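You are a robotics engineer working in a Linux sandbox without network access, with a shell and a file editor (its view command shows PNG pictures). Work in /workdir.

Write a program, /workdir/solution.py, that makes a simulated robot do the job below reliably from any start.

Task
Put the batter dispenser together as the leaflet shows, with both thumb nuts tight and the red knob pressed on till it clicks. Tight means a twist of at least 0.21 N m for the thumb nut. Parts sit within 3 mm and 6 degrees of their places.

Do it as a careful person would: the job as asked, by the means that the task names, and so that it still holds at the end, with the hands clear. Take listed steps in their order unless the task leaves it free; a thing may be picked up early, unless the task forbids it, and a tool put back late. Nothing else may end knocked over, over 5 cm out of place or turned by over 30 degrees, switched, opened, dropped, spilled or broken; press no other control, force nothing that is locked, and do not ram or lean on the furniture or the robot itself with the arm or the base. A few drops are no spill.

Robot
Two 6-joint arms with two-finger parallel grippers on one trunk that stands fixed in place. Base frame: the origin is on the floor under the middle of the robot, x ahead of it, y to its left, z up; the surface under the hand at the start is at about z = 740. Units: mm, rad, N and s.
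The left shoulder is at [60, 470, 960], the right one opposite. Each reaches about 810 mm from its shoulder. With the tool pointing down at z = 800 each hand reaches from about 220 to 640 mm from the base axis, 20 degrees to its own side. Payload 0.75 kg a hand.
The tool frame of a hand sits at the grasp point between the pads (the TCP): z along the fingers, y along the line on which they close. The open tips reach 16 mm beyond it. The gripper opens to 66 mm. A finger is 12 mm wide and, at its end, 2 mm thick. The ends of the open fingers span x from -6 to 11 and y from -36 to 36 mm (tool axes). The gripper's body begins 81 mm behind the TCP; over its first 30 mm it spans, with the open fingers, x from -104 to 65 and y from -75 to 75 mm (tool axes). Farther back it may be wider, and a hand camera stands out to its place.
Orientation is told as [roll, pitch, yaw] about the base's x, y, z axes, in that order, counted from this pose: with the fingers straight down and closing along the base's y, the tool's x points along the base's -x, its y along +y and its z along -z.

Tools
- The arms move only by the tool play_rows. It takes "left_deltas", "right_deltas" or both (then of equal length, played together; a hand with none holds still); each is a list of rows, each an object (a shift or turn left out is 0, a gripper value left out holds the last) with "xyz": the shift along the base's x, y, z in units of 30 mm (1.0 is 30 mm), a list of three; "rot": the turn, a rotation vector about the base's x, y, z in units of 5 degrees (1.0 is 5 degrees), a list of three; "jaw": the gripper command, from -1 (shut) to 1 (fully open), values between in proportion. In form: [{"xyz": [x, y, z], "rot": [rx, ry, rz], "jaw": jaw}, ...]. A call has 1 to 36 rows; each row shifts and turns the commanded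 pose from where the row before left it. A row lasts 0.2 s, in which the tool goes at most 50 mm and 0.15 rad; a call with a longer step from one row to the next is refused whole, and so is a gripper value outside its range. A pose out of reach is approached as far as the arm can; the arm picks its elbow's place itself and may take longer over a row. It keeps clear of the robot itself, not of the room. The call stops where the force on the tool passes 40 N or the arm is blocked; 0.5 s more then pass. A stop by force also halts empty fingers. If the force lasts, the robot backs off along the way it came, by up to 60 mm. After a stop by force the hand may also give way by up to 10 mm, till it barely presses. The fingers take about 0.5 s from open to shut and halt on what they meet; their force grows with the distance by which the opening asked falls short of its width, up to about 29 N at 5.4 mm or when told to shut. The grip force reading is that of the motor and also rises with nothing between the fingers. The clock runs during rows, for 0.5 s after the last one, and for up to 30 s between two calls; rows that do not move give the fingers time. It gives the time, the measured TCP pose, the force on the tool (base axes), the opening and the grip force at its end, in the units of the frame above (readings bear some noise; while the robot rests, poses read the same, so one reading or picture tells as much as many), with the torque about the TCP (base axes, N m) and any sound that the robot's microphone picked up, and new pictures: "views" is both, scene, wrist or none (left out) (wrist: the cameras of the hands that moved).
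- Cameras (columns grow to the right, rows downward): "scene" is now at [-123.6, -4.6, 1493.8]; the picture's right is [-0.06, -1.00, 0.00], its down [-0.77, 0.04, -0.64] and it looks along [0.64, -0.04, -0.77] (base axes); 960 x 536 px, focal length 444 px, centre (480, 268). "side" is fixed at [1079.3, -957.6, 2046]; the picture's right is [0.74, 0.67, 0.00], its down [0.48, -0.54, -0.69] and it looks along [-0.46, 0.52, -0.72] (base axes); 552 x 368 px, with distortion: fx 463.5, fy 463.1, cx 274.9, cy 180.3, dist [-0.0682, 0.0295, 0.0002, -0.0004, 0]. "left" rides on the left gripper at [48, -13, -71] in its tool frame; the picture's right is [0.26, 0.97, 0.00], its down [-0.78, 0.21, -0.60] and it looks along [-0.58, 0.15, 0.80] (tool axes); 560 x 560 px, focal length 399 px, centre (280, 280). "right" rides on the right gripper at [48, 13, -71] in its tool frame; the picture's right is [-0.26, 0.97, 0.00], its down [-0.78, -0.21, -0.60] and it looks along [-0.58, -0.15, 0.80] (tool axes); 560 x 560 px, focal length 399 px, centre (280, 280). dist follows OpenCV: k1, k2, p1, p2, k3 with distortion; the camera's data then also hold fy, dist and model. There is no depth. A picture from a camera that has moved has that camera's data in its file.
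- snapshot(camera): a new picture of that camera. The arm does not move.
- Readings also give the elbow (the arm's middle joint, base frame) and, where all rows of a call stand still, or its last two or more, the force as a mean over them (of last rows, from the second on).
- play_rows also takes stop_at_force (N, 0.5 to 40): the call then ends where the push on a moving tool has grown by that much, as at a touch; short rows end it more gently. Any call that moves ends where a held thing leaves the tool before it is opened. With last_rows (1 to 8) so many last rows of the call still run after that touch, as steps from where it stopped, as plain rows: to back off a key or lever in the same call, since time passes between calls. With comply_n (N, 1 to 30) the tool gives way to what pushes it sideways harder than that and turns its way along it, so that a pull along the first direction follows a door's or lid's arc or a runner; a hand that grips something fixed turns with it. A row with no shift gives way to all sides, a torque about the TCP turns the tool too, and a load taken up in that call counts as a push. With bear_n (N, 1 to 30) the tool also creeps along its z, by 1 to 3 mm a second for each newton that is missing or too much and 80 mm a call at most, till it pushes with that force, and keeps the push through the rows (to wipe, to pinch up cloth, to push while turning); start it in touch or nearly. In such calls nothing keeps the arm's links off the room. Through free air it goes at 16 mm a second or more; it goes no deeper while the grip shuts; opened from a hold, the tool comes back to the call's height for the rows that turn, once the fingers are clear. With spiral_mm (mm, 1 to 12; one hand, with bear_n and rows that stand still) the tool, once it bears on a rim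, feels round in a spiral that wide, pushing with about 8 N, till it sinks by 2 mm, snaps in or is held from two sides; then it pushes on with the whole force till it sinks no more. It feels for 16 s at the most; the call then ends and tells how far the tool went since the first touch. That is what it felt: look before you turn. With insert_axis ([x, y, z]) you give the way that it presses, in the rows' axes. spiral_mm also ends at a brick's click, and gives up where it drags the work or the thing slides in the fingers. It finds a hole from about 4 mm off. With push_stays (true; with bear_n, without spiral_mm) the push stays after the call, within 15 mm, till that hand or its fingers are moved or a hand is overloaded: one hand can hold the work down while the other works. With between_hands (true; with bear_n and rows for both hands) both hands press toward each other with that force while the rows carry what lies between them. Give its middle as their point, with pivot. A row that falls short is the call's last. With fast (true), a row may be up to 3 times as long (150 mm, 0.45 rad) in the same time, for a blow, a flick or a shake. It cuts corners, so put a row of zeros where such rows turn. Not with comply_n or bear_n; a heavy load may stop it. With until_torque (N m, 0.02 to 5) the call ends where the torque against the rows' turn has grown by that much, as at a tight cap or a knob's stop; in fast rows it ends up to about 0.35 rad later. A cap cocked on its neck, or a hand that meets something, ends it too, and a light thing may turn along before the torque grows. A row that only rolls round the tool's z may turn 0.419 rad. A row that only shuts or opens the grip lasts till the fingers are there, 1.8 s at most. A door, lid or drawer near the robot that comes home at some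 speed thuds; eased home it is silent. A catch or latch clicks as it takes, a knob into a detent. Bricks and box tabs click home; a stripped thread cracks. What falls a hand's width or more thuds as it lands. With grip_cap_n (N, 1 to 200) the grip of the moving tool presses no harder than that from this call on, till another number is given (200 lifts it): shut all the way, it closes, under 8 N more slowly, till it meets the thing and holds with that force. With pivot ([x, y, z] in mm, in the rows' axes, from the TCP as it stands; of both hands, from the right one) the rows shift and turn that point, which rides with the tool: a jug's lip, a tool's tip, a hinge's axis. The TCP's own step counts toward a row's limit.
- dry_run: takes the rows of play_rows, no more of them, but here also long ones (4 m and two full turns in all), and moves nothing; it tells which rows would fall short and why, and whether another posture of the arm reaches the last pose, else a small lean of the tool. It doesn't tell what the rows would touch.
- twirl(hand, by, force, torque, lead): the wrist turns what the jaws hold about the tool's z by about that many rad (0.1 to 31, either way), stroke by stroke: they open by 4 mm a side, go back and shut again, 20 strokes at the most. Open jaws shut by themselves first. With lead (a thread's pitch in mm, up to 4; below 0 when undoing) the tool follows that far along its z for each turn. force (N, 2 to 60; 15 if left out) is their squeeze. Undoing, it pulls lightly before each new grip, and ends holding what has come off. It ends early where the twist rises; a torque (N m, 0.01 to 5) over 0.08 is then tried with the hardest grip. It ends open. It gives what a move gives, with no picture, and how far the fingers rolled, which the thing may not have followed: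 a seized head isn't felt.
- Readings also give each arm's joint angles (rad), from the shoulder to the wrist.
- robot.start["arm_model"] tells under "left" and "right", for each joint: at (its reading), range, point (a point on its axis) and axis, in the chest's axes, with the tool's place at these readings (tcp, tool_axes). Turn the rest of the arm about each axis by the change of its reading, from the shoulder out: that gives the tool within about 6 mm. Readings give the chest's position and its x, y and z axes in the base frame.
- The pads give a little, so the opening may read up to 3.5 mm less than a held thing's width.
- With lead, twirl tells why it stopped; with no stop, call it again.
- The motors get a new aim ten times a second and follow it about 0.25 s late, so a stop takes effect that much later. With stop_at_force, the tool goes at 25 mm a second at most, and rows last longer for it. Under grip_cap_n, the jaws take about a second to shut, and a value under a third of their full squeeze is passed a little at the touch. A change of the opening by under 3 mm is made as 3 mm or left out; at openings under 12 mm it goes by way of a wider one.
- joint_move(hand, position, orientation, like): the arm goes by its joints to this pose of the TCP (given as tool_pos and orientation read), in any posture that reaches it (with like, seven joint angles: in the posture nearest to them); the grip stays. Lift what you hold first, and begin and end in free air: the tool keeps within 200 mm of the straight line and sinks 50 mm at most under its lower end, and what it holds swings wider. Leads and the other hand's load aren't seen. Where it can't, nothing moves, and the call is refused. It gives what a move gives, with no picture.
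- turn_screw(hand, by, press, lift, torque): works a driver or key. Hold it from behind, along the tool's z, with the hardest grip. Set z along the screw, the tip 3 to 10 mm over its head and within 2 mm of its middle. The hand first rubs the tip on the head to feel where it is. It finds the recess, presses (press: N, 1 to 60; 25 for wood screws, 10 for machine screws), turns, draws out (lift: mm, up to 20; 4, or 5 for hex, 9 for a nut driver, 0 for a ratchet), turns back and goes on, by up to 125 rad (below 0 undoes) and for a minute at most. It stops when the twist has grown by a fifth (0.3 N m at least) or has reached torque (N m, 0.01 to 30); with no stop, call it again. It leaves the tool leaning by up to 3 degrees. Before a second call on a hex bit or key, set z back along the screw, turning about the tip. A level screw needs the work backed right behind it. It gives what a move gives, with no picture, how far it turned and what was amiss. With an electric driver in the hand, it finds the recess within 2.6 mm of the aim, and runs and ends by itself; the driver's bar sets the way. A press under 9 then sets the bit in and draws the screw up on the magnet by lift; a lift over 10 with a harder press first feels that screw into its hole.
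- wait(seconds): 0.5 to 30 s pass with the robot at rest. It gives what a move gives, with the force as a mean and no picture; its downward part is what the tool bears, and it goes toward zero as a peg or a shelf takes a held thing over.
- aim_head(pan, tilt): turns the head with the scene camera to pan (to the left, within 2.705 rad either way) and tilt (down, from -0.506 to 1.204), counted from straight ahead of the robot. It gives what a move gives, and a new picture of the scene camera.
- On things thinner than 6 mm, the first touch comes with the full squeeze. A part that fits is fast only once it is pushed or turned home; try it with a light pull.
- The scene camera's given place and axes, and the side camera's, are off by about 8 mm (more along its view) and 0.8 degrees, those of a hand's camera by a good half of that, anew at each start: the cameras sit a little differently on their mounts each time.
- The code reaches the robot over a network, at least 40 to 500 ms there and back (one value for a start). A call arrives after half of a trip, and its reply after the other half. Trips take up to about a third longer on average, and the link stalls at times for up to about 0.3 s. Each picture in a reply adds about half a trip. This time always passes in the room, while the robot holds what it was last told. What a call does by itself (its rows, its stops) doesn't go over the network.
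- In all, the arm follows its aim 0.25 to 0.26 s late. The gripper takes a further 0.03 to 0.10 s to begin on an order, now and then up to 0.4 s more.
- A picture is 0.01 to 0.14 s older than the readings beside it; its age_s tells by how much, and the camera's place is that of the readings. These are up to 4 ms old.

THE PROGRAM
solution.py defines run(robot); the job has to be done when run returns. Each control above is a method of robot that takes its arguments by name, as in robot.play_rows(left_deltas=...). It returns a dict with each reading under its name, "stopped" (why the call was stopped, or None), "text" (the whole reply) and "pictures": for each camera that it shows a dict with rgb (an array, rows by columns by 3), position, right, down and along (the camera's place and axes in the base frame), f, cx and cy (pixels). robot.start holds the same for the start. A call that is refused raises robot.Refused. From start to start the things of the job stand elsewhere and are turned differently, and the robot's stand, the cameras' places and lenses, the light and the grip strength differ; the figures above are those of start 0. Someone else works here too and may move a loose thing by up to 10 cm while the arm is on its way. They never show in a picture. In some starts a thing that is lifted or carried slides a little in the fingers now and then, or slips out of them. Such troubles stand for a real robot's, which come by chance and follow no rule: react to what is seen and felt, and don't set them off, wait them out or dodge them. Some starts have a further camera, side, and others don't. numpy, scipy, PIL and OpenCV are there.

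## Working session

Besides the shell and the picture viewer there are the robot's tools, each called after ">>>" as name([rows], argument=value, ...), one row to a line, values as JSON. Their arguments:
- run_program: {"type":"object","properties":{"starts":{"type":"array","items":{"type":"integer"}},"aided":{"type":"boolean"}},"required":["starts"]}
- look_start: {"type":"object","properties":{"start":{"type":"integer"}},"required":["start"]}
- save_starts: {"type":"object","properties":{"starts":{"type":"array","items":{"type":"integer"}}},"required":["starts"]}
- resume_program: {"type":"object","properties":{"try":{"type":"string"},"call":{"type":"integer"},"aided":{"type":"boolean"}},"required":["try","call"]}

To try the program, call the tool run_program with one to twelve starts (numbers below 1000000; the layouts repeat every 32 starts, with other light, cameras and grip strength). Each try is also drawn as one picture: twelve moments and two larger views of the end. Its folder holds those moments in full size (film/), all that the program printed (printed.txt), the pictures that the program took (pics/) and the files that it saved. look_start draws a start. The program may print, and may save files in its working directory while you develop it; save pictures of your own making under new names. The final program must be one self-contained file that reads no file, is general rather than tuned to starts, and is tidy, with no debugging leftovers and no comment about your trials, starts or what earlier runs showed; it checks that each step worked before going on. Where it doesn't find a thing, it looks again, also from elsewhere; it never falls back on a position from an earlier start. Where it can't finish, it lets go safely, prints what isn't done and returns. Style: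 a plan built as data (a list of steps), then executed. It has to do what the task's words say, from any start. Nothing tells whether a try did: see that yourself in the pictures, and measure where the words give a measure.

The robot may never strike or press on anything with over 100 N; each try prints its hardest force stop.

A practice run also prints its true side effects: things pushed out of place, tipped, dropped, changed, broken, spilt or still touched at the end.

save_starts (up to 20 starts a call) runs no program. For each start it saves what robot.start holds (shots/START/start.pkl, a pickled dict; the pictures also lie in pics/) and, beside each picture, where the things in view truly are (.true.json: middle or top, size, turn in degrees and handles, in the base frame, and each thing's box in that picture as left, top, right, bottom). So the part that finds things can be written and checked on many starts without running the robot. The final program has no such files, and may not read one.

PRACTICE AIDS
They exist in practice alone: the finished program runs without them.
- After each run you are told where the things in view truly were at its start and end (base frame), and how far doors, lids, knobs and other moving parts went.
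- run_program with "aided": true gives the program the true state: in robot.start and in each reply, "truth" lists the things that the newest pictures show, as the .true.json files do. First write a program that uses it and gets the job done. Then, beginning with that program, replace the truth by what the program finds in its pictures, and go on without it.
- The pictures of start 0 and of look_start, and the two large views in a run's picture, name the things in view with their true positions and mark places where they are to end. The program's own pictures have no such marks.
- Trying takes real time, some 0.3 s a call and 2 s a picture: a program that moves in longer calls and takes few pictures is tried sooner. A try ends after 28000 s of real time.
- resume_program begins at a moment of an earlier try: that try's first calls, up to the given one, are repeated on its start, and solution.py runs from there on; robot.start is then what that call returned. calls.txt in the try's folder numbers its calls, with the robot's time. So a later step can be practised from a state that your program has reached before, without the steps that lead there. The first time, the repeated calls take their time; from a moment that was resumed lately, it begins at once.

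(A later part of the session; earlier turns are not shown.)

```bash
cd /workdir; cat src/10_base.py src/25_parts.py src/40_arm.py
```

```text
"""Puts the batter dispenser together with two soft, uncalibrated arms.

The program first calibrates both arms from their hand cameras' pictures. It
then finds every part by fitting a model of its edges to those pictures, and
works through PLAN. Lengths are mm; a pose is a 4 x 4 matrix.
"""
from contextlib import suppress
from copy import copy
from functools import cached_property
from itertools import chain, dropwhile, product, zip_longest
from typing import NamedTuple

import cv2
import numpy as np
from scipy import ndimage
from scipy.spatial import ConvexHull, cKDTree
from scipy.spatial.transform import Rotation

HANDS = ("left", "right")
TABLE = 740.0
DOWN = np.diag([-1.0, 1.0, -1.0])
UP = np.array([0.0, 0.0, 1.0])
norm = np.linalg.norm


class Trouble(Exception):
    """A step did not go as it should."""


# ---------------------------------------------------------------- geometry

def frame(p=(0, 0, 0), R=None):
    """Pose(s) from position(s) and rotation(s)."""
    p = np.asarray(p, float)
    R = np.eye(3) if R is None else R
    T = np.zeros(np.broadcast_shapes(p.shape[:-1], R.shape[:-2]) + (4, 4))
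    T[..., :3, :3], T[..., :3, 3], T[..., 3, 3] = R, p, 1
    return T


def inverse(T):
    R = np.swapaxes(T[..., :3, :3], -1, -2)
    return frame(-(R @ T[..., :3, 3:])[..., 0], R)


def carry(T, points):
    """The points, given in the frame(s) T, in T's parent frame."""
    points = np.asarray(points, float)
    if points.ndim == 1:
        return T[..., :3, :3] @ points + T[..., :3, 3]
    return points @ np.swapaxes(T[..., :3, :3], -1, -2) + T[..., None, :3, 3]


def about(axis, angle):
    """Rotation(s) by angle (rad) about the axis 0, 1 or 2."""
    c, s = np.cos(angle), np.sin(angle)
    R = np.zeros(np.shape(angle) + (3, 3))
    i, j = (axis + 1) % 3, (axis + 2) % 3
    R[..., axis, axis] = 1
    R[..., i, i], R[..., i, j], R[..., j, i], R[..., j, j] = c, -s, s, c
    return R


def spin(degrees):
    return about(2, np.radians(degrees))


def turn(degrees):
    """Rotation from a rotation vector in degrees."""
    return cv2.Rodrigues(np.radians(np.asarray(degrees, float)))[0]


def turn_of(R):
    return np.degrees(Rotation.from_matrix(R).as_rotvec())


def unit(v):
    return v / (norm(v, axis=-1, keepdims=True) + 1e-12)


def nudge(T, x):
    """T shifted by x[:3] and turned by x[3:] about its own origin, in the parent's axes."""
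    return frame(T[:3, 3] + x[:3], turn(x[3:]) @ T[:3, :3])


def gap(A, B):
    """The nudge that takes B to A."""
    return np.r_[A[:3, 3] - B[:3, 3], turn_of(A[:3, :3] @ B[:3, :3].T)]


def raised(T, dz):
    return frame([0, 0, dz]) @ T


def pointing(heading, lean=0.0):
    """Tool axes with the fingers down, their tips leaning by `lean` toward `heading`."""
    return spin(heading) @ about(1, -np.radians(lean)) @ DOWN


def tilt_of(T):
    return np.degrees(np.arccos(np.clip(T[2, 2], -1, 1)))


def grid(*axes):
    """Every combination of the given values, one to a row."""
    return np.stack(np.meshgrid(*axes, indexing="ij"), -1).reshape(-1, len(axes)).astype(float)


class Links:
    """An arm's kinematics as the motors read them, with the elbow up."""

    LOW = np.array([-2.0, -1.2, 0.5, -1.7, 0.3, -2.8])
    HIGH = np.array([2.0, 1.17, 2.7, 1.7, 2.1, 2.8])

    def __init__(self, start, hand):
        model = start["arm_model"][hand]
        shoulder, elbow, wrist = np.array(model["point"])[[1, 3, 5]]
        self.shoulder = shoulder + start["chest position"]
        self.upper, self.fore = norm(elbow - shoulder), norm(wrist - elbow)
        self.hand = norm(model["tcp"] - wrist)
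        out = unit((wrist - shoulder)[:2]) @ (elbow - shoulder)[:2]
        self.bend = np.arctan2(out, (elbow - shoulder)[2]) - model["at"][1]
        self.key, self.signs = hand + "_joint angles", np.where([1, 0, 0, 1, 0, 1], np.sign(model["axis"][0][2]), 1)

    def read(self, reply):
        return self.signs * np.delete(reply[self.key], 2)

    def chain(self, q):
        """Tool pose, elbow, wrist and the forearm's axes."""
        plane = about(2, q[..., 0])
        elbow = self.shoulder + self.upper * (plane @ about(1, q[..., 1] + self.bend))[..., 2]
        fore = plane @ about(1, q[..., 1] + q[..., 2])
        wrist = elbow + self.fore * fore[..., 2]
        R = fore @ about(2, q[..., 3]) @ about(1, q[..., 4]) @ about(2, q[..., 5])
        return frame(wrist + self.hand * R[..., 2], R), elbow, wrist, fore

    def pose(self, q):
        return self.chain(np.asarray(q, float))[0]

    def joints(self, T):
        """Joint angles for the pose(s); NaN where out of reach."""
        w = T[..., :3, 3] - self.hand * T[..., :3, 2] - self.shoulder
        out, high = np.hypot(w[..., 0], w[..., 1]), w[..., 2]
        a, b = self.upper, self.fore
        with np.errstate(invalid="ignore"):
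            fold = np.arccos((out ** 2 + high ** 2 - a * a - b * b) / (2 * a * b))
        q1 = np.arctan2(w[..., 1], w[..., 0])
        q2 = np.arctan2(out, high) - np.arctan2(b * np.sin(fold), a + b * np.cos(fold)) - self.bend
        q3 = fold + self.bend
        M = np.swapaxes(about(2, q1) @ about(1, q2 + q3), -1, -2) @ T[..., :3, :3]
        return np.stack([q1, q2, q3, np.arctan2(M[..., 1, 2], M[..., 0, 2]),
                         np.arccos(np.clip(M[..., 2, 2], -1, 1)),
                         np.arctan2(M[..., 2, 1], -M[..., 2, 0])], -1)

    def room(self, q):
        """How far (rad) the joints are inside their limits; negative where they are not."""
        return np.nan_to_num(np.minimum(q - self.LOW, self.HIGH - q).min(-1), nan=-1)

# ---------------------------------------------------------------- the kit

RACK = (310, -25, 750)  # where the bar is kept
SPAN = 78.0  # from the base's middle to a post
STUDS, ROD_SEAT = [(SPAN, 0, 177), (-SPAN, 0, 177)], (0, 0, 56)  # in the base's frame
NUT_TIGHT = 166.8  # the height in that frame of a nut that lies on the bar
ROD_TIP, KNOB_TOP = (0, 0, 134), (0, 0, 147)  # in the rod's frame
SPRING_TOP, STUD_FOOT = (0, 0, 29.5), 137  # in the frames of the spring and of a post


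def base_shape():
    shape = Shape("teal").box(0, 0, 0, 14, 94.4, 54.2, foot=False).lathe([(31, 14), (31, 18.2), (27.6, 18.2), (27.6, 14)], hidden=(0, 3))
    for x in (-SPAN, SPAN):
        shape.box(x, 0, 14, 37.8, 11, 11).loop(x, 0, 37.8, 6.25, 6.25)
    return shape


def funnel_shape():
    shape = Shape().lathe([(11.5, 0), (11.5, 10), (55.3, 67.8), (55.3, 105), (53, 105), (53, 68), (13.1, 13.7), (7.9, 13.7)])
    for x in (-SPAN, SPAN):
        shape.box(x * 73.5 / SPAN, 0, 97, 105, 19.5, 12.75).circle(x, 0, 105, 3.85)
    return shape


def bar_shape():
    shape = Shape("teal").box(0, 0, 0, 8, 93, 13)
    for x, radius in [(-SPAN, 3.6), (0, 4.85), (SPAN, 3.6)]:
        shape.circle(x, 0, 8, radius)
    return shape


def workplace_shape():
    shape = Shape().box(424.7, -232.2, 740, 748, 149.3, 82.1, foot=False).box(424.7, 182, 740, 748, 149.3, 82, foot=False)
    for y in (-195, -270):
        shape.box(530, y, 748, 767.3, 11.3, 11.3)
    return shape.lathe([(15.8, 748), (15.8, 759.3)], 435, -270)


def ground(spots):
    """The height of the table, or of a board on it, at these places."""
    x, y = spots[..., 0], spots[..., 1]
    return TABLE * (x > 226) + 8.0 * ((abs(x - 424.7) < 149.3) & ((abs(y + 232.2) < 82.1) | (abs(y - 182) < 82)))


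def leaflet_points(front, right):
    """The leaflets' slanting plane, whose foot is at x = `front`, from y = `right` on to the left."""
    height, y = grid(np.arange(0, 272, 7), np.arange(right, 900, 8)).T
    prop = grid(np.arange(0, 160, 7), [right], np.arange(0, 272, 7))
    return np.vstack([np.c_[0.58 * height, y, height], prop[prop[:, 0] > 0.58 * prop[:, 2]]]) + [front, 0, TABLE]


def unseen_points():
    """What the arms keep clear of until they have seen where things stand."""
    return np.vstack([grid(np.arange(200, 760, 12), np.arange(-500, 700, 12), [TABLE + 175]), leaflet_points(530, -600)])


def fixture_points(leaflet_edge):
    """The workplace, the leaflets behind it and the neighbouring kit, as points to keep clear of."""
    more = Shape().lathe([(27.3, 748), (27.3, 760.5), (12, 760.5)], 505, 185).lathe([(4, 748), (4, 760)], 435, -195)
    more.box(310, -65, 740, 750, 26, 5).box(310, 15, 740, 750, 26, 5).box(310, -25, 740, 746, 5, 40)
    more.box(425, 430, 740, 748, 150, 85).box(342, 420, 748, 770, 36, 64).lathe([(55, 748), (55, 823), (0, 823)], 510, 405)
    beyond = grid(np.arange(260, 600, 12), np.arange(540, 900, 12), [790])
    return np.vstack([WORKPLACE.skin, more.skin, beyond, leaflet_points(587, leaflet_edge)])


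PLUG = [(0, 0), (4.8, 1.2), (8.6, 4.4), (10.5, 9), (10.7, 15), (9, 19.5), (4, 26.3)]
BASE, FUNNEL, BAR, WORKPLACE = base_shape(), funnel_shape(), bar_shape(), workplace_shape()
LEAFLET, LEAFLET_POSE = Shape().box(153, 0, -3, 0, 153, 210, foot=False), frame([591.5, 0, TABLE], turn([0, -59.9, 0]))
CUP = Shape().lathe([(0, 0.4), (26, 0.4), (26, 25.7), (23.1, 25.7), (23.1, 4.5), (0, 4.5)])
POST = Shape().box(0, 0, 0, 137, 5.95, 5.95).lathe([(2.9, 137), (2.9, 161.8), (2, 163), (0, 163)], hidden=(1,))
ROD = Shape().lathe(PLUG + [(4, 68.5), (13.7, 68.5), (13.7, 72.3), (4, 72.3), (4, 132.5), (2.5, 134), (0, 134)], hidden=(7,))
SPRING = Shape().lathe([(6.9, 0.5), (6.9, 29.5), (5.3, 29.5)], hidden=(0,)).circle(0, 0, 1.7, 6.9)
RING = Shape("red").lathe([(8.3, 0.3), (13.3, 0.3), (13.3, 17.7), (8.3, 17.7), (8.3, 0.3)], hidden=(4,))
NUT = Shape("dark").lathe([(3.3, 0), (7, 0), (7, 5.8), (13.7, 5.8), (13.7, 17), (3.3, 17), (3.3, 0)], hidden=(6,))
KNOB = Shape("red").lathe([(4, 0.3), (14.8, 0.3), (14.8, 16.6), (14.2, 18.2), (12.4, 19.9), (8.7, 21.9), (4, 22.8), (0, 23)])
# ---------------------------------------------------------------- moving an arm

class Arm:
    """One arm, moved to true poses in spite of its errors, sag and friction.

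    `error` holds the joints' zero errors (degrees), the nudge of the camera on its mount and that
    of the shoulder, six values each. `aim` is the command that the joints are held to. How far they
    trail it is learnt on the way, in `lag`: each joint's friction (6) and sag (6). `doubt` is the covariance
    of these, of the aim's error as a nudge of the tool (6) and of what else each joint is off by (6).
    """

    ERROR_SPREAD = np.array([0.7, 0.5, 0.5, 2.3, 2.3, 2.5, 3.2, 3.2, 3.2, 0.3, 0.3, 0.3, 1, 1, 1, 0.15, 0.15, 0.01])

    def __init__(self, bench, name):
        self.bench, self.name, self.links = bench, name, Links(bench.reply, name)
        self.error, self.stand = np.zeros(18), np.eye(4)
        self.lag = np.array([3, 13, 6.5, 2, 2.5, 3, -20, -6, 0, -7, -3, -13])
        self.doubt = np.diag(np.r_[1.5, 3, 2, 1, 1, 1, [5] * 6, [0] * 6, [2] * 6] ** 2)
        self.restart()

    @property
    def other(self):
        return next(arm for arm in self.bench.arms if arm is not self)

    @property
    def q(self):
        return self.links.read(self.bench.reply)

    @property
    def tool(self):
        return self.place(self.q)

    @property
    def opening(self):
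        return float(self.reading("gripper_width"))

    @property
    def torque(self):
        """The upright torque on the tool, judged by the last joint alone, which has the least friction."""
        axis = self.links.pose(self.q)[:3, 2]
        return self.reading("wrist_torque") @ axis / axis[2]

    def reading(self, what):
        return np.array(self.bench.reply[f"{self.name}_{what}"])

    @property
    def root(self):
        return self.stand @ nudge(frame(self.links.shoulder), self.error[12:]) @ frame(-self.links.shoulder)

    @property
    def rest(self):
        """Where the tool waits, out of the other arm's way."""
        side = np.sign(self.links.shoulder[1])
        return self.stand @ frame([290, 410 * side, 1030], pointing(-15 * side, 10))

    def place(self, q):
        """The tool's true pose at these joint readings."""
        return self.root @ self.links.pose(q + np.radians(self.error[:6]))

    def camera(self, q, mount):
        return self.place(q) @ nudge(mount, self.error[6:12])

    def joints(self, T):
        return self.links.joints(inverse(self.root) @ T) - np.radians(self.error[:6])

    def trailing(self, q, way):
        """The matrix that takes the values told in `doubt` to the joints' lag (mrad) when they come to q by `way`."""
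        T, elbow, wrist, fore = self.links.chain(q)
        shoulder, level, R = self.links.shoulder, about(2, q[0])[:, 1], T[:3, :3]
        axes = np.array([UP, level, level, fore[:, 2], (fore @ about(2, q[3]))[:, 1], R[:, 2]])
        levers = T[:3, 3] - np.array([shoulder, shoulder, elbow, wrist, wrist, wrist])
        back = np.linalg.inv(np.vstack([np.cross(axes, levers).T, axes.T]))
        links, sag = [unit(elbow - shoulder), fore[:, 2], R[:, 2]], np.zeros((6, 6))
        for k, (joint, link) in enumerate([(1, 0), (1, 1), (1, 2), (2, 1), (2, 2), (3, 2)]):
            sag[joint, k] = -np.cross(axes[joint], links[link])[2]
        return np.c_[np.diag(way), sag, 1000 * back[:, :3], back[:, 3:] @ R, np.eye(6)]

    def aim_for(self, q, way):
        return q + self.trailing(q, way)[:, :12] @ self.lag / 1000

    def reachable(self, path):
        if self.links.room(np.array(path)).min() < -0.06:
            raise Trouble(f"the {self.name} arm does not reach")
        return path

    def play(self, path, opening=None, pressing=False, **options):
        """Runs along a path of joint readings; tells whether it got to the end unstopped."""
        start = last = self.q
        aims, way = [self.aim], np.zeros(6)
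        for q in path:
            moves = abs(q - last) > 8e-4
            way, last = np.where(moves, np.sign(q - last), way), np.where(moves, q, last)
            aims.append(np.where(moves, self.aim_for(q, way), aims[-1]))
        peak = aims[-1]
        aims += [peak, peak, peak - 0.8 * way * self.lag[:6] / 1000]
        self.aim = aims[-1]
        if not self.send(self.links.pose(aims), opening, options):
            self.restart()
            return False
        moved = norm(self.q - start)
        self.doubt += np.diag(np.r_[[0] * 12, [0.1 + 0.5 * moved] * 3, [0] * 3, [0.3 + 3 * moved] * 6] ** 2)
        if not pressing and way.any():
            self.learn(peak, way)
        return True

    def learn(self, aim, way):
        """Betters `lag` and `aim` by where the joints have got to on their `way` to an aim, as a Kalman filter does."""
        every = self.trailing(self.q, way)
        H = every[way != 0]
        gain = self.doubt @ H.T @ np.linalg.inv(H @ self.doubt @ H.T + 2 ** 2 * np.eye(len(H)))
        change = gain @ (1000 * (aim - self.aim_for(self.q, way)))[way != 0]
        self.lag, self.aim = self.lag + change[:12], self.aim - every[:, 12:] @ change[12:] / 1000
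        self.lag[:6] = np.clip(self.lag[:6], 0.5, 20)
        self.doubt -= gain @ H @ self.doubt

    def send(self, poses, opening, options):
        """Commands the moves from each pose to the next, a row each where that will do; tells whether all were made."""
        rows = []
        for a, b in zip(poses, poses[1:]):
            step = gap(b, a) / np.repeat([30, 5], 3)
            count = int(max(norm(step[:3]), norm(step[3:])) / 1.6) + 1
            rows += [{"xyz": list(step[:3] / count), "rot": list(step[3:] / count)} for _ in range(count)]
        if opening is not None:
            rows[0]["jaw"] = opening / 33 - 1
        for first in range(0, len(rows), 36):
            reply = self.bench.call("play_rows", **{self.name + "_deltas": rows[first:first + 36]}, **options)
            if reply["stopped"] or "out of reach" in reply["text"]:
                return False
        return True

    def restart(self):
        """At the start, and after a stop, the arm is held about where it is."""
        self.aim = self.aim_for(self.q, np.zeros(6))
        self.doubt[12:18, 12:18] += np.diag(np.array([2.5, 2.5, 3, 8, 8, 8]) ** 2)

    def follow(self, waypoints, step=30.0, **options):
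        """Runs through joint waypoints in rows of `step` mm, shorter at the ends and where the arm is stretched."""
        waypoints = np.vstack([self.q, self.reachable(waypoints)])
        marks = np.linspace(0, len(waypoints) - 1, 12 * (len(waypoints) - 1) + 1)
        fine = np.array([np.interp(marks, np.arange(len(waypoints)), q) for q in waypoints.T]).T
        poses = self.links.pose(fine)
        turns = Rotation.from_matrix(poses[1:, :3, :3] @ np.swapaxes(poses[:-1, :3, :3], 1, 2)).magnitude()
        folds = abs(np.diff(fine[:, 2])) / np.minimum(fine[1:, 2], 1.3) ** 2
        far = np.r_[0, np.cumsum(np.max([norm(np.diff(poses[:, :3, 3], axis=0), axis=1), 300 * turns, 330 * folds], 0))]
        left = [0.0]
        while left[-1] < far[-1]:
            left.append(left[-1] + min(step, 1.5 + left[-1], 8 + (far[-1] - left[-1]) / 2))
        path = np.array([np.interp(far[-1] - np.array(left[-2::-1] or left), far, q) for q in fine.T]).T
        return self.play(path, **options)

    def line(self, start, end):
        """Joint readings along the straight way between two tool poses."""
        way = gap(end, start)
        count = int(max(norm(way[:3]) / 15, norm(way[3:]) / 4)) + 1
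        return self.joints(np.array([nudge(start, way * (i + 1) / count) for i in range(count)]))

    def slide(self, T, step=20.0, **options):
        return self.follow(self.line(self.tool, T), step, **options)

    def settle(self, T, within=0.6, tries=4):
        """Goes to T in free air and corrects what friction leaves."""
        for _ in range(tries):
            miss = gap(self.tool, T)
            if max(norm(miss[:2]), abs(miss[2]) / 2, norm(miss[3:])) < within:
                return
            self.slide(T)

    def grip(self, opening, force=200):
        """Opens or shuts the fingers; gives the opening that they come to."""
        rows = [{"jaw": opening / 33 - 1}] + [{}] * (2 if force == 200 else 6)
        self.bench.call("play_rows", **{self.name + "_deltas": rows}, grip_cap_n=force)
        return self.opening

    def look(self):
        self.bench.call("snapshot", camera=self.name)
        return View(self.bench.reply, self)


class Bench:
    """The robot, its latest readings and its two arms."""

    def __init__(self, robot):
        self.robot, self.reply, self.sounds = robot, dict(robot.start), []
        self.arms = [Arm(self, name) for name in HANDS]
        for arm in self.arms:
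            arm.first_view = View(self.reply, arm)

    def call(self, control, **arguments):
        try:
            reply = getattr(self.robot, control)(**arguments)
        except self.robot.Refused as refusal:
            raise Trouble(f"the robot refused: {refusal}") from refusal
        self.reply = {**self.reply, "stopped": None, **reply}
        if reply.get("heard"):
            self.sounds.append(reply["heard"])
            note("HEARD", reply["heard"])
        return self.reply
```

```bash
cd /workdir; cat src/55_kinds.py src/60_cell.py src/90_plan.py
```

```text
# ---------------------------------------------------------------- the parts, and how they are held

PAD = np.array([4.0, 0.0, 8.0])
ROUND = np.arange(0, 360, 15)
LEANS = np.r_[np.arange(-40, 81, 10), np.arange(90, 301, 15)]


def holds(points, headings=ROUND, leans=LEANS, short=0.0):
    """Tool poses, in a part's frame, whose pads' middle is at one of its points, or `short` of it."""
    points = [(0, 0, point) if np.isscalar(point) else point for point in points]
    return np.array([frame(point, pointing(heading, lean)) @ frame(-PAD - short * UP)
                     for point in points for heading in headings for lean in leans])


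def rests(shape, ways):
    """Poses of a shape that lies on a level top, its middle over the origin.

    Each way is a roll about its x axis, and the step and the span of its headings.
    """
    turns = np.array([spin(heading) @ turn([roll, 0, 0]) for roll, step, span in ways for heading in range(0, span, step)])
    places = -turns @ shape.middle
    places[:, 2] = -(turns[:, 2] @ shape.skin.T).min(1)
    return frame(places, turns)


class Kind:
    """A sort of part: its shape, how it may be held, and the turns that leave it looking the same.

    `grips` are the good ones, those with the very fingertips, and those across its corners. It mostly lies
    in the `usual` ways (see rests), after a fall also in the `fallen` ones, and is set down in the `stable` ones.
    Between the pads it may sit askew by about `rock` degrees about the tool's x and z.
    """

    def __init__(self, shape, width, grips, usual, fallen, stable, turns=ROUND, flips=False, force=200, spare=14, rock=(1, 1)):
        self.shape, self.width, self.force, self.rock, self.opening = shape, width, force, rock, min(66, width + spare)
        self.usual, self.fallen = rests(shape, usual), rests(shape, usual + fallen)
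        self.stable = [rests(shape, [way]) for way in stable]
        self.turns = frame(R=spin(np.array(turns, float)))
        if flips:
            self.turns = np.vstack([self.turns, self.turns @ frame(2 * shape.middle, about(0, np.pi))])
        every, balls = np.vstack(grips), hand_balls(self.opening)
        free = (cKDTree(shape.skin).query(carry(every, balls[:, :3]))[0] - balls[:, 3]).min(1) > 1.5
        self.grips, self.costs = every[free], np.repeat([0, 1.5, 4][:len(grips)], [len(some) for some in grips])[free]


RIM = np.vstack([holds([spin(a) @ [54.2, 0, 96]], [a - 90, a + 90], LEANS[:13])
                 for a in np.outer([1, -1], np.arange(36, 145, 18)).flat])
ALONG_BAR = holds([(x, 0, 9) for x in (-40, -20, 0, 20, 40)], [0, 180])
ASKEW = np.vstack([frame(4 * UP, turn([roll, 0, 0])) @ raised(ALONG_BAR, -4) for roll in (-16, 16)])
UPRIGHT, UPENDED, LEANING, ON_SIDE, LAID = (0, 1, 1), (180, 1, 1), (22, 45, 360), (90, 15, 360), (90, 45, 360)
KINDS = {
    "base": Kind(BASE, 22, [holds([(SPAN, 0, 28)], [0], [0])], [(0, 4, 180)], [], [], [0, 180]),
    "funnel": Kind(FUNNEL, 3, [RIM], [(0, 8, 180)], [(180, 8, 180), (57, 10, 360)], [(0, 45, 180), (180, 45, 180)],
                   [0, 180], spare=22, rock=(2.6, 2.6)),
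    "bar": Kind(BAR, 26, [ALONG_BAR, raised(ALONG_BAR, 3), ASKEW], [(0, 4, 180), (28, 4, 360)], [(90, 4, 180)],
                [(0, 30, 180)], [0, 180], flips=True, spare=11, rock=(3.5, 1)),
    "post": Kind(POST, 12, [holds([75, 95, 115], ROUND[::6]), holds([75, 95], ROUND[::6], short=6)],
                 [(0, 30, 90)], [(90, 5, 360)], [(0, 45, 90), LAID], ROUND[::6], rock=(0.6, 0.6)),
    "rod": Kind(ROD, 8, [holds([108, 122])], [UPRIGHT], [(87, 6, 360)], [(87, 45, 360)]),
    "cup": Kind(CUP, 52, [holds([16])], [UPRIGHT, (12, 45, 360)], [UPENDED, ON_SIDE], [UPRIGHT, LAID], force=14),
    "knob": Kind(KNOB, 30, [holds([12]), holds([12], short=4)],
                 [UPRIGHT, LEANING, UPENDED, ON_SIDE], [(150, 45, 360)], [UPRIGHT, LAID]),
    "ring": Kind(RING, 27, [holds([12]), holds([10], short=4)],
                 [UPRIGHT, LEANING, (90, 15, 180)], [], [UPRIGHT, LAID], flips=True),
    "nut": Kind(NUT, 27, [holds([12]), holds([12], short=4)],
                [UPRIGHT, (36, 30, 360), UPENDED, ON_SIDE], [(158, 45, 360)], [UPRIGHT, LAID]),
    "spring": Kind(SPRING, 15, [holds([20]), holds([17], short=5)],
                   [UPRIGHT, (90, 15, 180)], [(72, 20, 360)], [UPRIGHT, LAID], flips=True, force=14),
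}
KIT = [["base"], ["funnel", "bar"], ["post", "post", "rod", "cup"], ["knob", "ring", "nut", "nut"], ["spring"]]


def loose_guess(shape, pose, shift, tilt, rise):
    """A guess for a thing lying about: good to `shift` mm, `rise` mm in height, and turns that move its ends by `tilt` mm."""
    offsets = (shape.corners - shape.middle) @ pose[:3, :3].T
    levers = np.sqrt((offsets ** 2).sum(1, keepdims=True) - offsets ** 2).max(0)
    return Guess(shape, pose, np.r_[shift, shift, rise, np.degrees(tilt / np.maximum(levers, 18))])


class Thing:
    """One part, and where it is: at `pose` in the room, at `pose` in the hand of `arm`, or not known.

    It was taken with `grip`, or found lying in `views`, or is mounted on its `host`.
    """

    def __init__(self, name):
        self.name, self.kind, self.shape = name, KINDS[name], KINDS[name].shape
        self.pose = self.arm = self.grip = self.host = self.last_seen = None
        self.views, self.score, self.missed = [], 0, False

    @property
    def world(self):
        return self.pose if self.arm is None else self.arm.tool @ self.pose

    @property
    def centre(self):
        return carry(self.world, self.kind.shape.middle)

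    def guess(self, scale=1.0):
        """A guess at its pose that allows for `scale` times the usual straying."""
        if self.arm is not None:
            return self.held_guess(scale)
        if self.name == "base":
            return Guess(self.shape, self.pose, [scale, scale, 0.7, 0.15, 0.15, 0.4 * scale], (0, 0, 0))
        if self.name == "rod" and self.host:
            seated = raised(self.pose, carry(self.host.pose, ROD_SEAT)[2] - self.pose[2, 3])
            return Guess(self.shape, seated, [min(scale, 2)] * 2 + [0.8, scale, scale, 0.1], (0, 0, 12))
        return loose_guess(self.shape, self.pose, 2 * scale, scale, 1.5 if self.views or self.host else 1.5 * scale)

    def held_guess(self, scale):
        """It can slide and swivel between the pads, but these keep it centred and square."""
        (roll, twist), gripped = np.multiply(self.kind.rock, scale ** 0.5), self.pose @ self.grip
        spread = [scale, 0.7 * twist, scale, roll, 1.2 + 1.2 * scale, twist]
        guess = Guess(self.shape, self.pose, spread, carry(inverse(self.pose), PAD), self.arm)
        squaring = np.degrees(np.cross(gripped[:3, 1], [0, 1, 0]))
        guess.first = guess.nudged(self.pose, np.r_[0, -carry(gripped, PAD)[1], 0, squaring])
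        return guess

    def lose(self):
        self.last_seen, self.pose, self.arm, self.host, self.views = self.centre, None, None, None, []

# ---------------------------------------------------------------- the two arms at the workplace

def note(*words):
    pass


class Cell:
    """The arms, the things and the moves that are planned among them."""

    def __init__(self, robot):
        self.bench = Bench(robot)
        self.arms, self.things, self.rng = self.bench.arms, [], np.random.default_rng(0)
        self.fixtures, self.backdrop, self.doubted = unseen_points(), [], False

    def named(self, name):
        return next(thing for thing in self.things if thing.name == name)

    def held(self, arm):
        return next((thing for thing in self.things if thing.arm is arm), None)

    def load(self, arm):
        thing = self.held(arm)
        return thing and (thing.shape, thing.pose)

    def put(self, thing, pose):
        """Gives a thing a new pose; what is mounted on it goes along."""
        for rider in self.things:
            if rider.host is thing:
                self.put(rider, pose @ inverse(thing.pose) @ rider.pose)
        thing.pose = pose

    def scenery(self, without=()):
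        """Shapes and poses of the things whose places are known."""
        return [(t.shape, t.world) for t in self.things if t.pose is not None and t not in without]

    def screens(self, *without):
        """What may stand between a camera and the things left out."""
        return self.scenery(without) + self.backdrop

    def clutter(self, arm=None, without=(), more=()):
        """What is in an arm's way; with no arm named, the other one counts as parked.

        A lost thing is taken to stand under the place where it was last seen.
        """
        platform = grid(np.arange(0, 190, 12), np.arange(-420, 420, 12), [835])
        shapes = self.scenery([*without, *(thing for thing in self.things if thing.arm)]) + list(more)
        shapes += [(thing.shape, frame([*thing.last_seen[:2], TABLE + 8]))
                   for thing in self.things if thing.pose is None and thing.last_seen is not None]
        points = [self.fixtures, carry(self.arms[0].stand, platform)] + [carry(pose, s.skin) for s, pose in shapes]
        balls = arm and arm_balls(arm.other, arm.other.q, arm.other.opening, self.load(arm.other))
        return Clutter(np.vstack(points), balls)

    def travel(self, arm, T, opening=None, alone=False):
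        """Takes the tool to T by a free way; unless it is to move `alone`, the other arm makes room if it has to."""
        goal = arm.joints(T)
        for attempt in range(3 if arm.links.room(goal) > -0.04 else 0):
            if attempt and not alone:
                self.park(arm.other)
            way = self.clutter(arm).route(arm, goal, max(arm.opening, opening or 0), self.load(arm), self.rng)
            if way is None and alone:
                break
            if way and all(arm.follow([stop], opening=opening) for stop in way):
                return
            note("STOPPED", arm.name, way is None, self.bench.reply["stopped"])
            if way and self.bench.reply["stopped"]:
                raise Trouble(f"the {arm.name} arm was stopped on its way")
        raise Trouble(f"the {arm.name} arm has no free way")

    def park(self, arm):
        """Takes an arm to its resting place, if it can get there."""
        if norm(gap(arm.tool, arm.rest)[:3]) > 30:
            with suppress(Trouble):
                self.travel(arm, arm.rest, alone=True)

    def make_way(self, arm, T):
        """Parks the other arm if the straight way to T passes close by it."""
        if self.clutter(arm).gaps(arm, arm.line(arm.tool, T), arm.opening + 12)[:, 1].min() < 10:
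            self.park(arm.other)

    def strain(self, arm, poses, opening, clutter, rise, back=45):
        """How awkward each tool pose is to work at; infinite where it cannot be done.

        The tool must also be free `rise` above the pose and `back` behind it.
        """
        flat, which = np.unique(poses.reshape(-1, 16).round(3) + 0, axis=0, return_inverse=True)
        T = flat.reshape(-1, 4, 4)
        stages = [T, raised(T, rise / 2), raised(T, rise), T @ frame([0, 0, -back / 2]), T @ frame([0, 0, -back])]
        q = arm.joints(np.stack(stages, 1))
        room, cost = arm.links.room(q).min(1), np.full(len(T), np.inf)
        ok = (room > 0.02) & (T[:, 2, 2] < 0.2)
        if ok.any():
            clear = clutter.clearance(arm, q[ok], opening).min(1)
            lean = np.degrees(np.arccos(np.clip(-T[ok, 2, 2], -1, 1)))
            backward = np.degrees(np.arcsin(np.clip(T[ok, 2, 0], 0, 1)))
            cost[ok] = (np.where(clear > -1, 6 / np.maximum(clear, 1) + 3 * np.maximum(1 - clear, 0), np.inf)
                        + (lean / 45) ** 2 + backward / 30 + 8 * np.maximum(0.25 - room[ok], 0)
                        + 0.1 * q[ok, 0, 5] ** 2 + 0.3 * q[ok, 0, 3] ** 2)
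        return cost[which].reshape(poses.shape[:-2])

    def vantages(self, arm, points, apart=(), nearest=130):
        """The best tool poses for seeing the points, from another side than the eyes `apart`."""
        view, centre, other = arm.first_view, points.mean(0), arm.other
        heading, lean, far = grid(ROUND, [-20, 0, 15, 30, 45, 60, 75], nearest * 1.28 ** np.arange(5)).T
        aim = view.rays([280, 170]) @ view.tools[arm][:3, :3]
        R = pointing(heading, lean)
        T = frame(centre - far[:, None] * (R @ aim) - R @ view.mount[:3, 3], R)
        T = T[arm.links.room(arm.joints(T)) > 0.06]
        T = T[self.clutter(arm).clearance(arm, arm.joints(T), 66) > 24] if len(T) else T
        T = np.vstack([T, [arm.tool]]) if arm.opening > 60 else T
        if len(T) == 0:
            return []
        eyes = carry(T, view.mount[:3, 3])
        near = points + 14 * unit(eyes[:, None] - points)
        covered = hidden(near.reshape(-1, 3), np.repeat(eyes, len(points), 0), self.scenery(),
                         arm_balls(other, other.q, other.opening)).reshape(len(T), -1)
        seen = view.shows(view.project(carry(view.tools[arm] @ inverse(T), points)), 50) & ~covered
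        ways = unit(eyes - centre)
        cost = (norm(eyes - centre, axis=1) / 150 + 4 * (1 - seen.mean(1)) + 3 * (ways[:, 2] - 0.7) ** 2
                + 0.2 * norm(arm.joints(T) - arm.q, axis=1))
        for eye in apart:
            alike = ways @ unit(eye - centre)
            cost += 1.5 * alike ** 2 + 2 * (alike > 0.95)
        return [T[i] for i in np.argsort(cost)[:3] if seen[i].any()]

    def watch(self, arm, points, apart=(), nearest=130):
        """Points an empty hand's camera at the points; gives its view in a list, empty if there is none."""
        for T in self.vantages(arm, np.atleast_2d(points), apart, nearest):
            with suppress(Trouble):
                if norm(gap(T, arm.tool)) > 7 or arm.opening < 60:
                    self.travel(arm, T, 66, alone=True)
                return [arm.look()]
        return []

    def withdraw(self, arm):
        """Draws the hand straight away from whatever it is close to."""
        clutter, T, choices = self.clutter(arm), arm.tool, []
        for up, back in grid([0, 20, 45], [0, 25, 45, 70])[1:]:
            end = raised(T, up) @ frame([0, 0, -back])
            path = arm.line(T, end)
            if arm.links.room(path).min() > -0.04:
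                clear = clutter.clearance(arm, path, arm.opening, self.load(arm))
                choices.append((3 * min(clear.min(), 4) + min(clear[-1], 18) - 0.05 * (up + back), len(choices), end))
        if choices:
            arm.slide(max(choices)[2], 12)


# ---------------------------------------------------------------- the plan

CUP_SEAT = Seat("cup", (0, 0, 14), [Gate("base", 4, [(0, 0, 18)])], within=1)
POST_SEATS = [Seat("post", (x, 0, 14), [Gate("base", 24, [(x, 0, 38)])]) for x in (SPAN, -SPAN)]
FUNNEL_SEAT = Seat("funnel", (0, 0, 54), [Gate("base", 26, STUDS)])
VALVE_SEAT = Seat("rod", ROD_SEAT, [Gate("base", 105, [(0, 0, 165)])], within=3)
SPRING_SEAT = Seat("spring", (0, 0, 128.3), [Gate("rod", 61.7, [ROD_TIP])], "rod", drop=6)
RING_SEAT = Seat("ring", (0, 0, 128.3), [Gate("rod", 61.7, [ROD_TIP]), Gate("spring", 29.5, [SPRING_TOP])], "rod", drop=6)
BAR_SEAT = Seat("bar", (0, 0, 159), [Gate("rod", 31, [ROD_TIP]), Gate("base", 18, STUDS)])
NUT_SEATS = [Seat("nut", (x, 0, 173), [Gate("base", 4, [(x, 0, 177)])], sinks=6) for x in (SPAN, -SPAN)]
KNOB_SEAT = Seat("knob", (0, 0, 186), [Gate("rod", 4, [ROD_TIP])], "rod", sinks=7)
SEATS = [CUP_SEAT, *POST_SEATS, FUNNEL_SEAT, VALVE_SEAT, SPRING_SEAT, RING_SEAT, BAR_SEAT, *NUT_SEATS, KNOB_SEAT]
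TORQUE = 0.21

PLAN = [
    ("find the parts", Builder.take_stock),
    ("move the parts that would be shut in", Builder.make_room, SEATS),
    ("set the cup in the low ring", Builder.mount, CUP_SEAT),
    ("stand the first post in its socket", Builder.mount, POST_SEATS[0]),
    ("stand the second post in its socket", Builder.mount, POST_SEATS[1]),
    ("hang the funnel on the studs", Builder.mount, FUNNEL_SEAT),
    ("stand the valve rod in the funnel", Builder.mount, VALVE_SEAT),
    ("put the spring on the rod", Builder.mount, SPRING_SEAT),
    ("put the red ring on the rod", Builder.mount, RING_SEAT),
    ("lay the bar over the rod and the studs", Builder.mount, BAR_SEAT),
    ("set the first thumb nut on", Builder.mount, NUT_SEATS[0]),
    ("screw the first thumb nut down", Builder.screw_down, NUT_SEATS[0]),
    ("set the second thumb nut on", Builder.mount, NUT_SEATS[1]),
    ("screw the second thumb nut down", Builder.screw_down, NUT_SEATS[1]),
    ("tighten the second thumb nut", Builder.tighten, NUT_SEATS[1], TORQUE),
    ("tighten the first thumb nut", Builder.tighten, NUT_SEATS[0], TORQUE),
    ("set the red knob on the rod", Builder.mount, KNOB_SEAT),
    ("press the knob till it clicks", Builder.press, KNOB_SEAT),
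]


def attempt(builder, label, action, *arguments):
    """Tries a step of the plan until it works; tells whether it did."""
    for count in range(6):
        try:
            if count:
                builder.recover(afresh=count % 2 == 0)
            action(builder, *arguments)
            note("DONE", label)
            return True
        except (Trouble, ValueError) as trouble:
            print(f"Trying to {label}: {trouble}.")
            note("TROUBLE", trouble)
    return False


def run(robot):
    builder = Builder(robot)
    left = list(dropwhile(lambda step: attempt(builder, *step), PLAN))
    builder.stand_clear()
    print("Not done: " + "; ".join(step[0] for step in left) + "." if left else "The dispenser is put together.")
```

```bash
cd /workdir; cat src/65_eyes.py src/70_skills.py
```

```text
# ---------------------------------------------------------------- finding things

# Poses of the left tool (x, y, z, heading, lean, roll), mirrored for the right, that between
# them show the whole table and work every joint through its range.
SURVEY = [(300, 300, 965, -10, 0, 0), (240, 300, 965, -75, -30, 0), (240, 360, 965, 60, -15, 60), (300, 120, 965, 105, -30, 0),
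          (240, 120, 965, 0, 40, 0), (240, 0, 965, 30, 40, 0), (300, 60, 965, -20, 10, 0), (300, 0, 965, -75, -10, 0),
          (400, 140, 965, -50, 15, 0), (540, 240, 965, -90, -15, 0), (480, 120, 965, 60, -15, 0), (540, 240, 1000, 60, -15, 0),
          (540, 360, 965, -120, 40, 0), (540, 420, 965, -120, -15, 30), (300, 360, 965, -60, 40, 0)]
AREAS = grid([310, 510], [-270, -90, 90, 270], [TABLE])


def likeness(guess, fallen):
    """Ranks rival guesses: things mostly stand upright, but after a fall the one that explains more outline wins."""
    return guess.score + (0.08 * np.log(guess.seen + 1) if fallen else 0.03 * guess.pose[2, 2])


class Eyes(Cell):
    """Finds out where things are."""

    def tour(self):
        """Views of the whole table from well above it, with each hand in turn."""
        views = []
        for arm in self.arms:
            self.park(arm.other)
            side = np.sign(arm.links.shoulder[1])
            for x, y, z, heading, lean, roll in SURVEY:
                T = frame([x, side * y, z], pointing(side * heading, lean) @ spin(side * roll))
                with suppress(Trouble):
                    self.travel(arm, T, 66, alone=True)
                    views.append(arm.look())
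        return views

    def survey(self, views):
        """Calibrates the arms by the views, and finds the workplace, whose frame is used from then on."""
        calibrate(views, self.arms)
        pose = sweep(WORKPLACE, np.eye(4), grid(np.arange(-100, 160, 6), np.arange(-200, 220, 6), [0]), views)
        workplace = fit(Guess(WORKPLACE, pose, [5, 5, 3, 0.5, 0.5, 1]), views)
        note("workplace", workplace.pose[:3, 3], workplace.score)
        if workplace.score < 0.5:
            raise Trouble("the workplace is not to be seen")
        for arm in self.arms:
            arm.stand = inverse(workplace.pose) @ arm.stand
        for view in views:
            view.locate()
        leaflet = sweep(LEAFLET, LEAFLET_POSE, grid([0], np.arange(-140, 120, 2), [0]), views)
        self.fixtures, self.backdrop = fixture_points(leaflet[1, 3] - 214), [(LEAFLET, leaflet)]
        note("leaflet", leaflet[1, 3])

    def table_spots(self, fallen):
        """Where a loose thing's middle may be: on the table, a board or the rack, and after a fall on the base."""
        spots = grid(np.arange(228, 670, 4), np.arange(-376, 344, 4))
        spots = spots[(spots[:, 0] < 590) | (spots[:, 1] < self.backdrop[0][1][1, 3] - 210)]
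        rack = spots[(abs(spots - RACK[:2]) < [34, 44]).all(1)]
        spots = np.vstack([np.c_[spots, ground(spots)], np.insert(rack, 2, RACK[2], 1)])
        for base in (thing for thing in self.things if thing.name == "base" and thing.pose is not None):
            on_base = (abs(carry(inverse(base.pose), spots)[:, :2]) < [94, 54]).all(1)
            spots[on_base, 2] = TABLE + 14
            spots = spots[~on_base | fallen]
        for shape, pose in self.scenery():
            spots = spots[cKDTree(carry(pose, shape.skin)).query(spots + 11 * UP, distance_upper_bound=9)[0] > 9]
        return spots

    def overlaps(self, guess):
        """Whether a guess is where a known thing is."""
        points = carry(guess.pose, guess.shape.corners)
        return any((cKDTree(carry(pose, shape.skin)).query(points)[0] < 4.5).mean() > 0.4 for shape, pose in self.scenery())

    def candidates(self, kind, views, spots, fallen):
        """Fitted guesses, each with its views, at the few spots where a kind of part seems to lie."""
        shape, rests, others = kind.shape, kind.fallen if fallen else kind.usual, self.screens()
        spots = spots[(spots[:, :2] % (8 if shape.radius > 90 else 4) == 0).all(1)]
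        if len(spots) == 0 or not views:
            return
        scores, ways = scan(shape, rests, spots, views, others, 2 + shape.radius / 50), rests[:, 2, 2].round(2)
        for way in np.unique(ways):
            best = scores[ways == way].max(0)
            for _ in range(6):
                spot = best.argmax()
                if best[spot] < max(0.35, 0.68 * scores.max()):
                    break
                best[norm(spots - spots[spot], axis=1) < 20] = 0
                rest = rests[ways == way][scores[ways == way, spot].argmax()]
                guess = loose_guess(shape, frame(spots[spot]) @ rest, 2.5, 3.5, 1.8)
                near = best_views(views, guess, others, 5)
                yield fit(guess, near, others), near
                note("   maybe", [n for n in KINDS if KINDS[n] is kind][0], scores[ways == way, spot].max(), guess.score, guess.seen, show(guess.pose @ guess.pivot))

    def find(self, things, views, spots, fallen=False):
        """Seeks the things at the spots, and gives a pose to each that the views show."""
        found = [pair for kind in dict.fromkeys(t.kind for t in things) for pair in self.candidates(kind, views, spots, fallen)]
        for guess, near in sorted(found, key=lambda pair: -likeness(pair[0], fallen)):
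            thing = next((thing for thing in things if thing.pose is None and thing.kind.shape is guess.shape), None)
            if thing and guess.score > 0.5 and not self.overlaps(guess) and (thing.name != "spring" or ribbed(guess, near)):
                thing.pose, thing.views, thing.score = guess.pose, near, guess.score
                note("found", thing.name, guess.score, show(guess.pose @ guess.pivot))

    def look_round(self, centre, nearest):
        """Views of a place from three sides, by whichever hands are empty."""
        views = []
        for arm in sorted(self.arms, key=lambda arm: norm(arm.rest[:3, 3] - centre)):
            if not self.held(arm) and len(views) < 3:
                self.park(arm.other)
                for _ in range(3 - len(views)):
                    views += self.watch(arm, centre, [view.eye for view in views], nearest)
        return views

    def seek(self, thing, centre, radius, nearest):
        """Looks at a place anew; tells whether the thing lies within `radius` of it."""
        views, thing.pose = self.look_round(centre, nearest), None
        spots = self.table_spots(True)
        self.find([thing], views, spots[norm((spots - centre)[:, :2], axis=1) < radius], True)
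        note("sought", thing.name, centre, len(views), thing.pose is not None)
        return thing.pose is not None

    def inspect(self, thing):
        """Tells whether a thing is also to be seen from close by where it seems to be."""
        thing.last_seen = thing.centre
        return self.seek(thing, thing.centre, 20, 120 + 1.2 * thing.kind.shape.radius)

    def locate(self, thing):
        """Seeks a lost thing, first where it was last seen and then ever farther from there."""
        if thing.pose is None:
            start = [] if thing.last_seen is None else [np.r_[thing.last_seen[:2], TABLE]]
            areas = start + sorted(AREAS, key=lambda area: sum(norm(area - place) for place in start))
            if not any(self.seek(thing, area, 150, 240) and self.inspect(thing) for area in areas):
                raise Trouble(f"the {thing.name} is nowhere to be seen")

    def take_stock(self):
        """Finds the workplace and every part on it."""
        self.things, views = [], self.tour()
        self.survey(views)
        for names in KIT:
            self.things += [Thing(name) for name in names]
            self.find(self.things[-len(names):], views, self.table_spots(False))
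        for thing in self.things:
            if thing.pose is not None and thing.score < 0.72 and thing.shape.radius < 40:
                self.inspect(thing)
        for thing in self.things:
            self.locate(thing)

    def refit(self, thing, views, scales=(1, 4, 10), good=0.35, enough=0.85):
        """Fits a thing to the views, searching ever wider while the fit is not good `enough`; tells whether it was seen."""
        best = None
        for scale in scales:
            guess = fit(thing.guess(scale), views, self.screens(thing))
            if best is None or guess.merit > best.merit + 0.05 * best.seen + 3:
                best = guess
            if best.score > enough - 0.05 * scale:
                break
        if best.score > good:
            self.put(thing, best.pose)
        note("refit", thing.name, best.spread[0], best.moved, best.score, best.seen)
        thing.missed = best.score <= good and best.seen > 40
        return best.score > good

    def agree(self, views, near):
        """Puts the base where the first view shows it `near` a point, and shifts the other views till they do the same.

        This takes out the few mm by which the two arms' reckonings differ.
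        """
        base, shifts = self.named("base"), {}
        for view in views:
            guess = Guess(base.shape, base.pose, [3, 3, 3, 0.3, 0.3, 0.6], carry(inverse(base.pose), near))
            guess.detail = np.clip(160 / (len(Sight(view, guess, 400, self.screens(base)).points) + 1), 1, 6)
            if fit(guess, [view], self.screens(base)).merit > 12:
                shifts[view] = guess.moved[:3]
            note("   agree", view.arm.name, guess.moved[:3], guess.score, guess.seen)
        own = shifts.pop(views[0], np.zeros(3))
        self.put(base, frame(own) @ base.pose)
        for view in views[1:] if shifts else []:
            view.move(np.r_[own - shifts.get(view, np.mean(list(shifts.values()), 0)), 0, 0, 0])

    def confirm(self, thing, view):
        """Makes sure from a new view that a loose thing is still where it was, and betters its pose."""
        before = thing.pose
        if not self.refit(thing, [view], (1, 3), 0.45):
            thing.lose()
            raise Trouble(f"the {thing.name} is no longer where it was")
        alone, thing.pose = thing.guess(), before
        both = fit(thing.guess(), thing.views[-3:] + [view], self.screens(thing))
        agrees = judge(both, [view], self.screens(thing)) > judge(alone, [view], self.screens(thing)) - 0.15
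        thing.pose, thing.views = (both.pose, thing.views + [view]) if agrees else (alone.pose, [view])


# ---------------------------------------------------------------- picking up and moving parts

class Hands(Eyes):
    """Gets a part into a hand, in a grip in which it can be put in its place."""

    def carry_costs(self, thing, arm, start, ends, rise, clutter):
        """The strain of taking the thing from `start` to each of the `ends` (rows) in each grip (columns)."""
        kind, costs = thing.kind, np.full((len(ends), len(thing.kind.grips)), np.inf)
        take = self.strain(arm, start @ kind.grips, kind.opening, clutter, 30) + kind.costs
        usable = np.isfinite(take)
        if usable.any():
            put = self.strain(arm, ends[:, None] @ kind.grips[usable], kind.opening - 4, clutter, rise)
            costs[:, usable] = take[usable] + put
        return costs

    def best_carry(self, thing, start, end, rise, clutter):
        """The strain, arm and grip of the easiest direct carry."""
        choices = []
        for arm in self.arms:
            costs = self.carry_costs(thing, arm, start, end @ thing.kind.turns, rise, clutter).min(0)
            choices.append((costs.min(), arm, thing.kind.grips[costs.argmin()]))
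        return min(choices, key=lambda choice: choice[0])

    def free_spots(self, thing, rest, clutter):
        """Poses in which the thing could be left in this way of resting, the handiest first."""
        spots = grid(np.arange(262, 570, 22), np.arange(-300, 260, 22))
        spots, points = np.c_[spots, ground(spots)], carry(rest, thing.shape.corners)
        foot = points[points[:, 2] < 10, None] + 7 * spin(ROUND[::3])[:, :, 0]
        level = np.ptp(ground(spots[:, None] + foot.reshape(-1, 3)), axis=1) == 0
        tall = cKDTree(clutter.tree.data[clutter.tree.data[:, 2] > TABLE + 8.5, :2])
        room = tall.query((spots[:, None] + points)[..., :2])[0].min(1)
        far = sum(norm(spots - arm.root[:3, 3] - arm.links.shoulder, axis=1) ** 2 for arm in self.arms) ** 0.5
        chosen = [RACK] if thing.name == "bar" and abs(rest[1, 0]) > 0.99 else []
        for i in np.argsort(far - 4 * np.minimum(room, 40)):
            if level[i] and room[i] > 14 and all(norm(spots[i] - np.array(other)) > 50 for other in chosen):
                chosen.append(spots[i])
        return frame(np.reshape(chosen, (-1, 3))) @ rest

    def relay(self, thing, end, rise, later=(), limit=np.inf):
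        """Moves the thing to where its carry to `end` strains less than `limit`; tells whether there is such a place.

        The shapes `later` are those that will be in the way by then.
        """
        now, then = self.clutter(without=[thing]), self.clutter(without=[thing], more=later)
        for rests in thing.kind.stable:
            best, spots = (np.inf,), zip_longest(*(self.free_spots(thing, rest, then) for rest in rests))
            for count, spot in enumerate(spot for row in spots for spot in row if spot is not None):
                if count >= 40 or count >= 5 and best[0] < 4 + count / 2:
                    break
                cost, arm, grip = self.best_carry(thing, thing.pose, spot, 30, now)
                onward = self.best_carry(thing, spot, end, rise, then)[0] if cost < best[0] else np.inf
                if onward < limit and cost + onward < best[0]:
                    best = (cost + onward, arm, grip, spot)
            if best[0] < np.inf:
                note("relay", thing.name, best[0], best[1].name, show(best[3]), count)
                self.pick(thing, *best[1:3])
                self.put_aside(thing, best[3:])
                return True
        return False

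    def close_on(self, thing, arm, grip):
        """Brings the open fingers round a thing and shuts them; gives the tool's pose from before they shut."""
        T = thing.pose @ grip
        for back, within in [(20, 1.5), (0, 1.2)]:
            if not arm.slide(T @ frame([0, 0, -back]), 8):
                raise Trouble(f"the hand met something near the {thing.name}")
            arm.settle(T @ frame([0, 0, -back]), within, 2)
        before = arm.tool
        width = arm.grip(0, thing.kind.force)
        note("gripped", thing.name, width, gap(before, T))
        if abs(width - thing.kind.width + 0.5) > 3:
            arm.grip(thing.kind.opening)
            self.withdraw(arm)
            if not thing.host:
                thing.lose()
            raise Trouble(f"the fingers missed the {thing.name}")
        return before

    def pick(self, thing, arm, grip):
        self.park(arm.other)
        self.travel(arm, thing.pose @ grip @ frame([0, 0, -45]), thing.kind.opening)
        self.confirm(thing, arm.look())
        T = self.close_on(thing, arm, grip)
        rises, others = np.arange(20, 130, 5), self.clutter(without=[thing]).tree
        free = others.query(carry(thing.pose, thing.shape.corners) + rises[:, None, None] * UP)[0].min(1) > 6
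        lifted = thing.centre[2] + rises[free.argmax()] + 10
        thing.pose, thing.arm, thing.grip, thing.views = inverse(T) @ thing.pose, arm, grip, []
        thing.pose = thing.guess().first
        for _ in range(3):
            T = raised(T, lifted - thing.centre[2])
            arm.slide(T, 6)
            self.feel(thing)
            self.refit(thing, [arm.look()], enough=0.55)
            if thing.centre[2] > lifted - 5:
                break

    def feel(self, thing):
        """Makes sure that the thing is still between the fingers; a post may have slid till they hold its stud."""
        if thing.arm.opening < 1.5:
            thing.lose()
            raise Trouble(f"the {thing.name} slipped from the fingers")
        held_at = carry(inverse(thing.pose), PAD)[2]
        if thing.name == "post" and thing.arm.opening < 8 and held_at < STUD_FOOT:
            thing.pose = thing.pose @ frame([0, 0, held_at - STUD_FOOT - 12])
            self.refit(thing, [thing.arm.look()], (4, 10))

    def best_end(self, thing, end, rise):
        """Of the poses that look like `end`, the one that the held thing is most easily brought to, if any."""
        ends, clutter = end @ thing.kind.turns, self.clutter()
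        costs = self.strain(thing.arm, ends @ inverse(thing.pose), thing.kind.opening - 4, clutter, rise, 25)
        return ends[costs.argmin()] if costs.min() < np.inf else None

    def put_aside(self, thing, wish=()):
        """Sets the held thing down on the table: as it is wished, or else on any free spot."""
        arm, clutter = thing.arm, self.clutter()
        spots = chain(wish, (spot for rest in np.vstack(thing.kind.stable) for spot in self.free_spots(thing, rest, clutter)[:12]))
        end = next((end for spot in spots if (end := self.best_end(thing, spot, 20)) is not None), None)
        if end is None:
            raise Trouble(f"there is no room to set the {thing.name} down")
        self.travel(arm, raised(end, 25) @ inverse(thing.pose))
        self.feel(thing)
        self.refit(thing, [arm.look()], enough=0.55)
        T = end @ inverse(thing.pose)
        arm.slide(raised(T, 6), 8)
        arm.settle(raised(T, 6), 1, 2)
        arm.slide(raised(T, -2), 1.5, pressing=True)
        self.let_go(thing)
        self.inspect(thing)
        self.locate(thing)

    def let_go(self, thing):
        arm = thing.arm
        thing.pose, thing.arm = thing.world, None
        arm.grip(thing.kind.opening - 4)
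        self.withdraw(arm)

    def fetch(self, thing, end, rise):
        """Gets the thing in hand, by way of the table where need be; gives the pose to bring it to."""
        for _ in range(4):
            if thing.arm is None:
                self.locate(thing)
                cost, arm, grip = self.best_carry(thing, thing.pose, end, rise, self.clutter(without=[thing]))
                note("carry", thing.name, arm.name, cost, grip[:3, 3], np.degrees(np.arccos(-grip[2, 2])))
                if cost > 12 and self.relay(thing, end, rise, limit=cost / 2):
                    continue
                if cost == np.inf:
                    raise Trouble(f"the {thing.name} cannot be reached")
                self.pick(thing, arm, grip)
            chosen = self.best_end(thing, end, rise - 8)
            if chosen is not None:
                return chosen
            self.put_aside(thing)
        raise Trouble(f"no grip on the {thing.name} will do")
```

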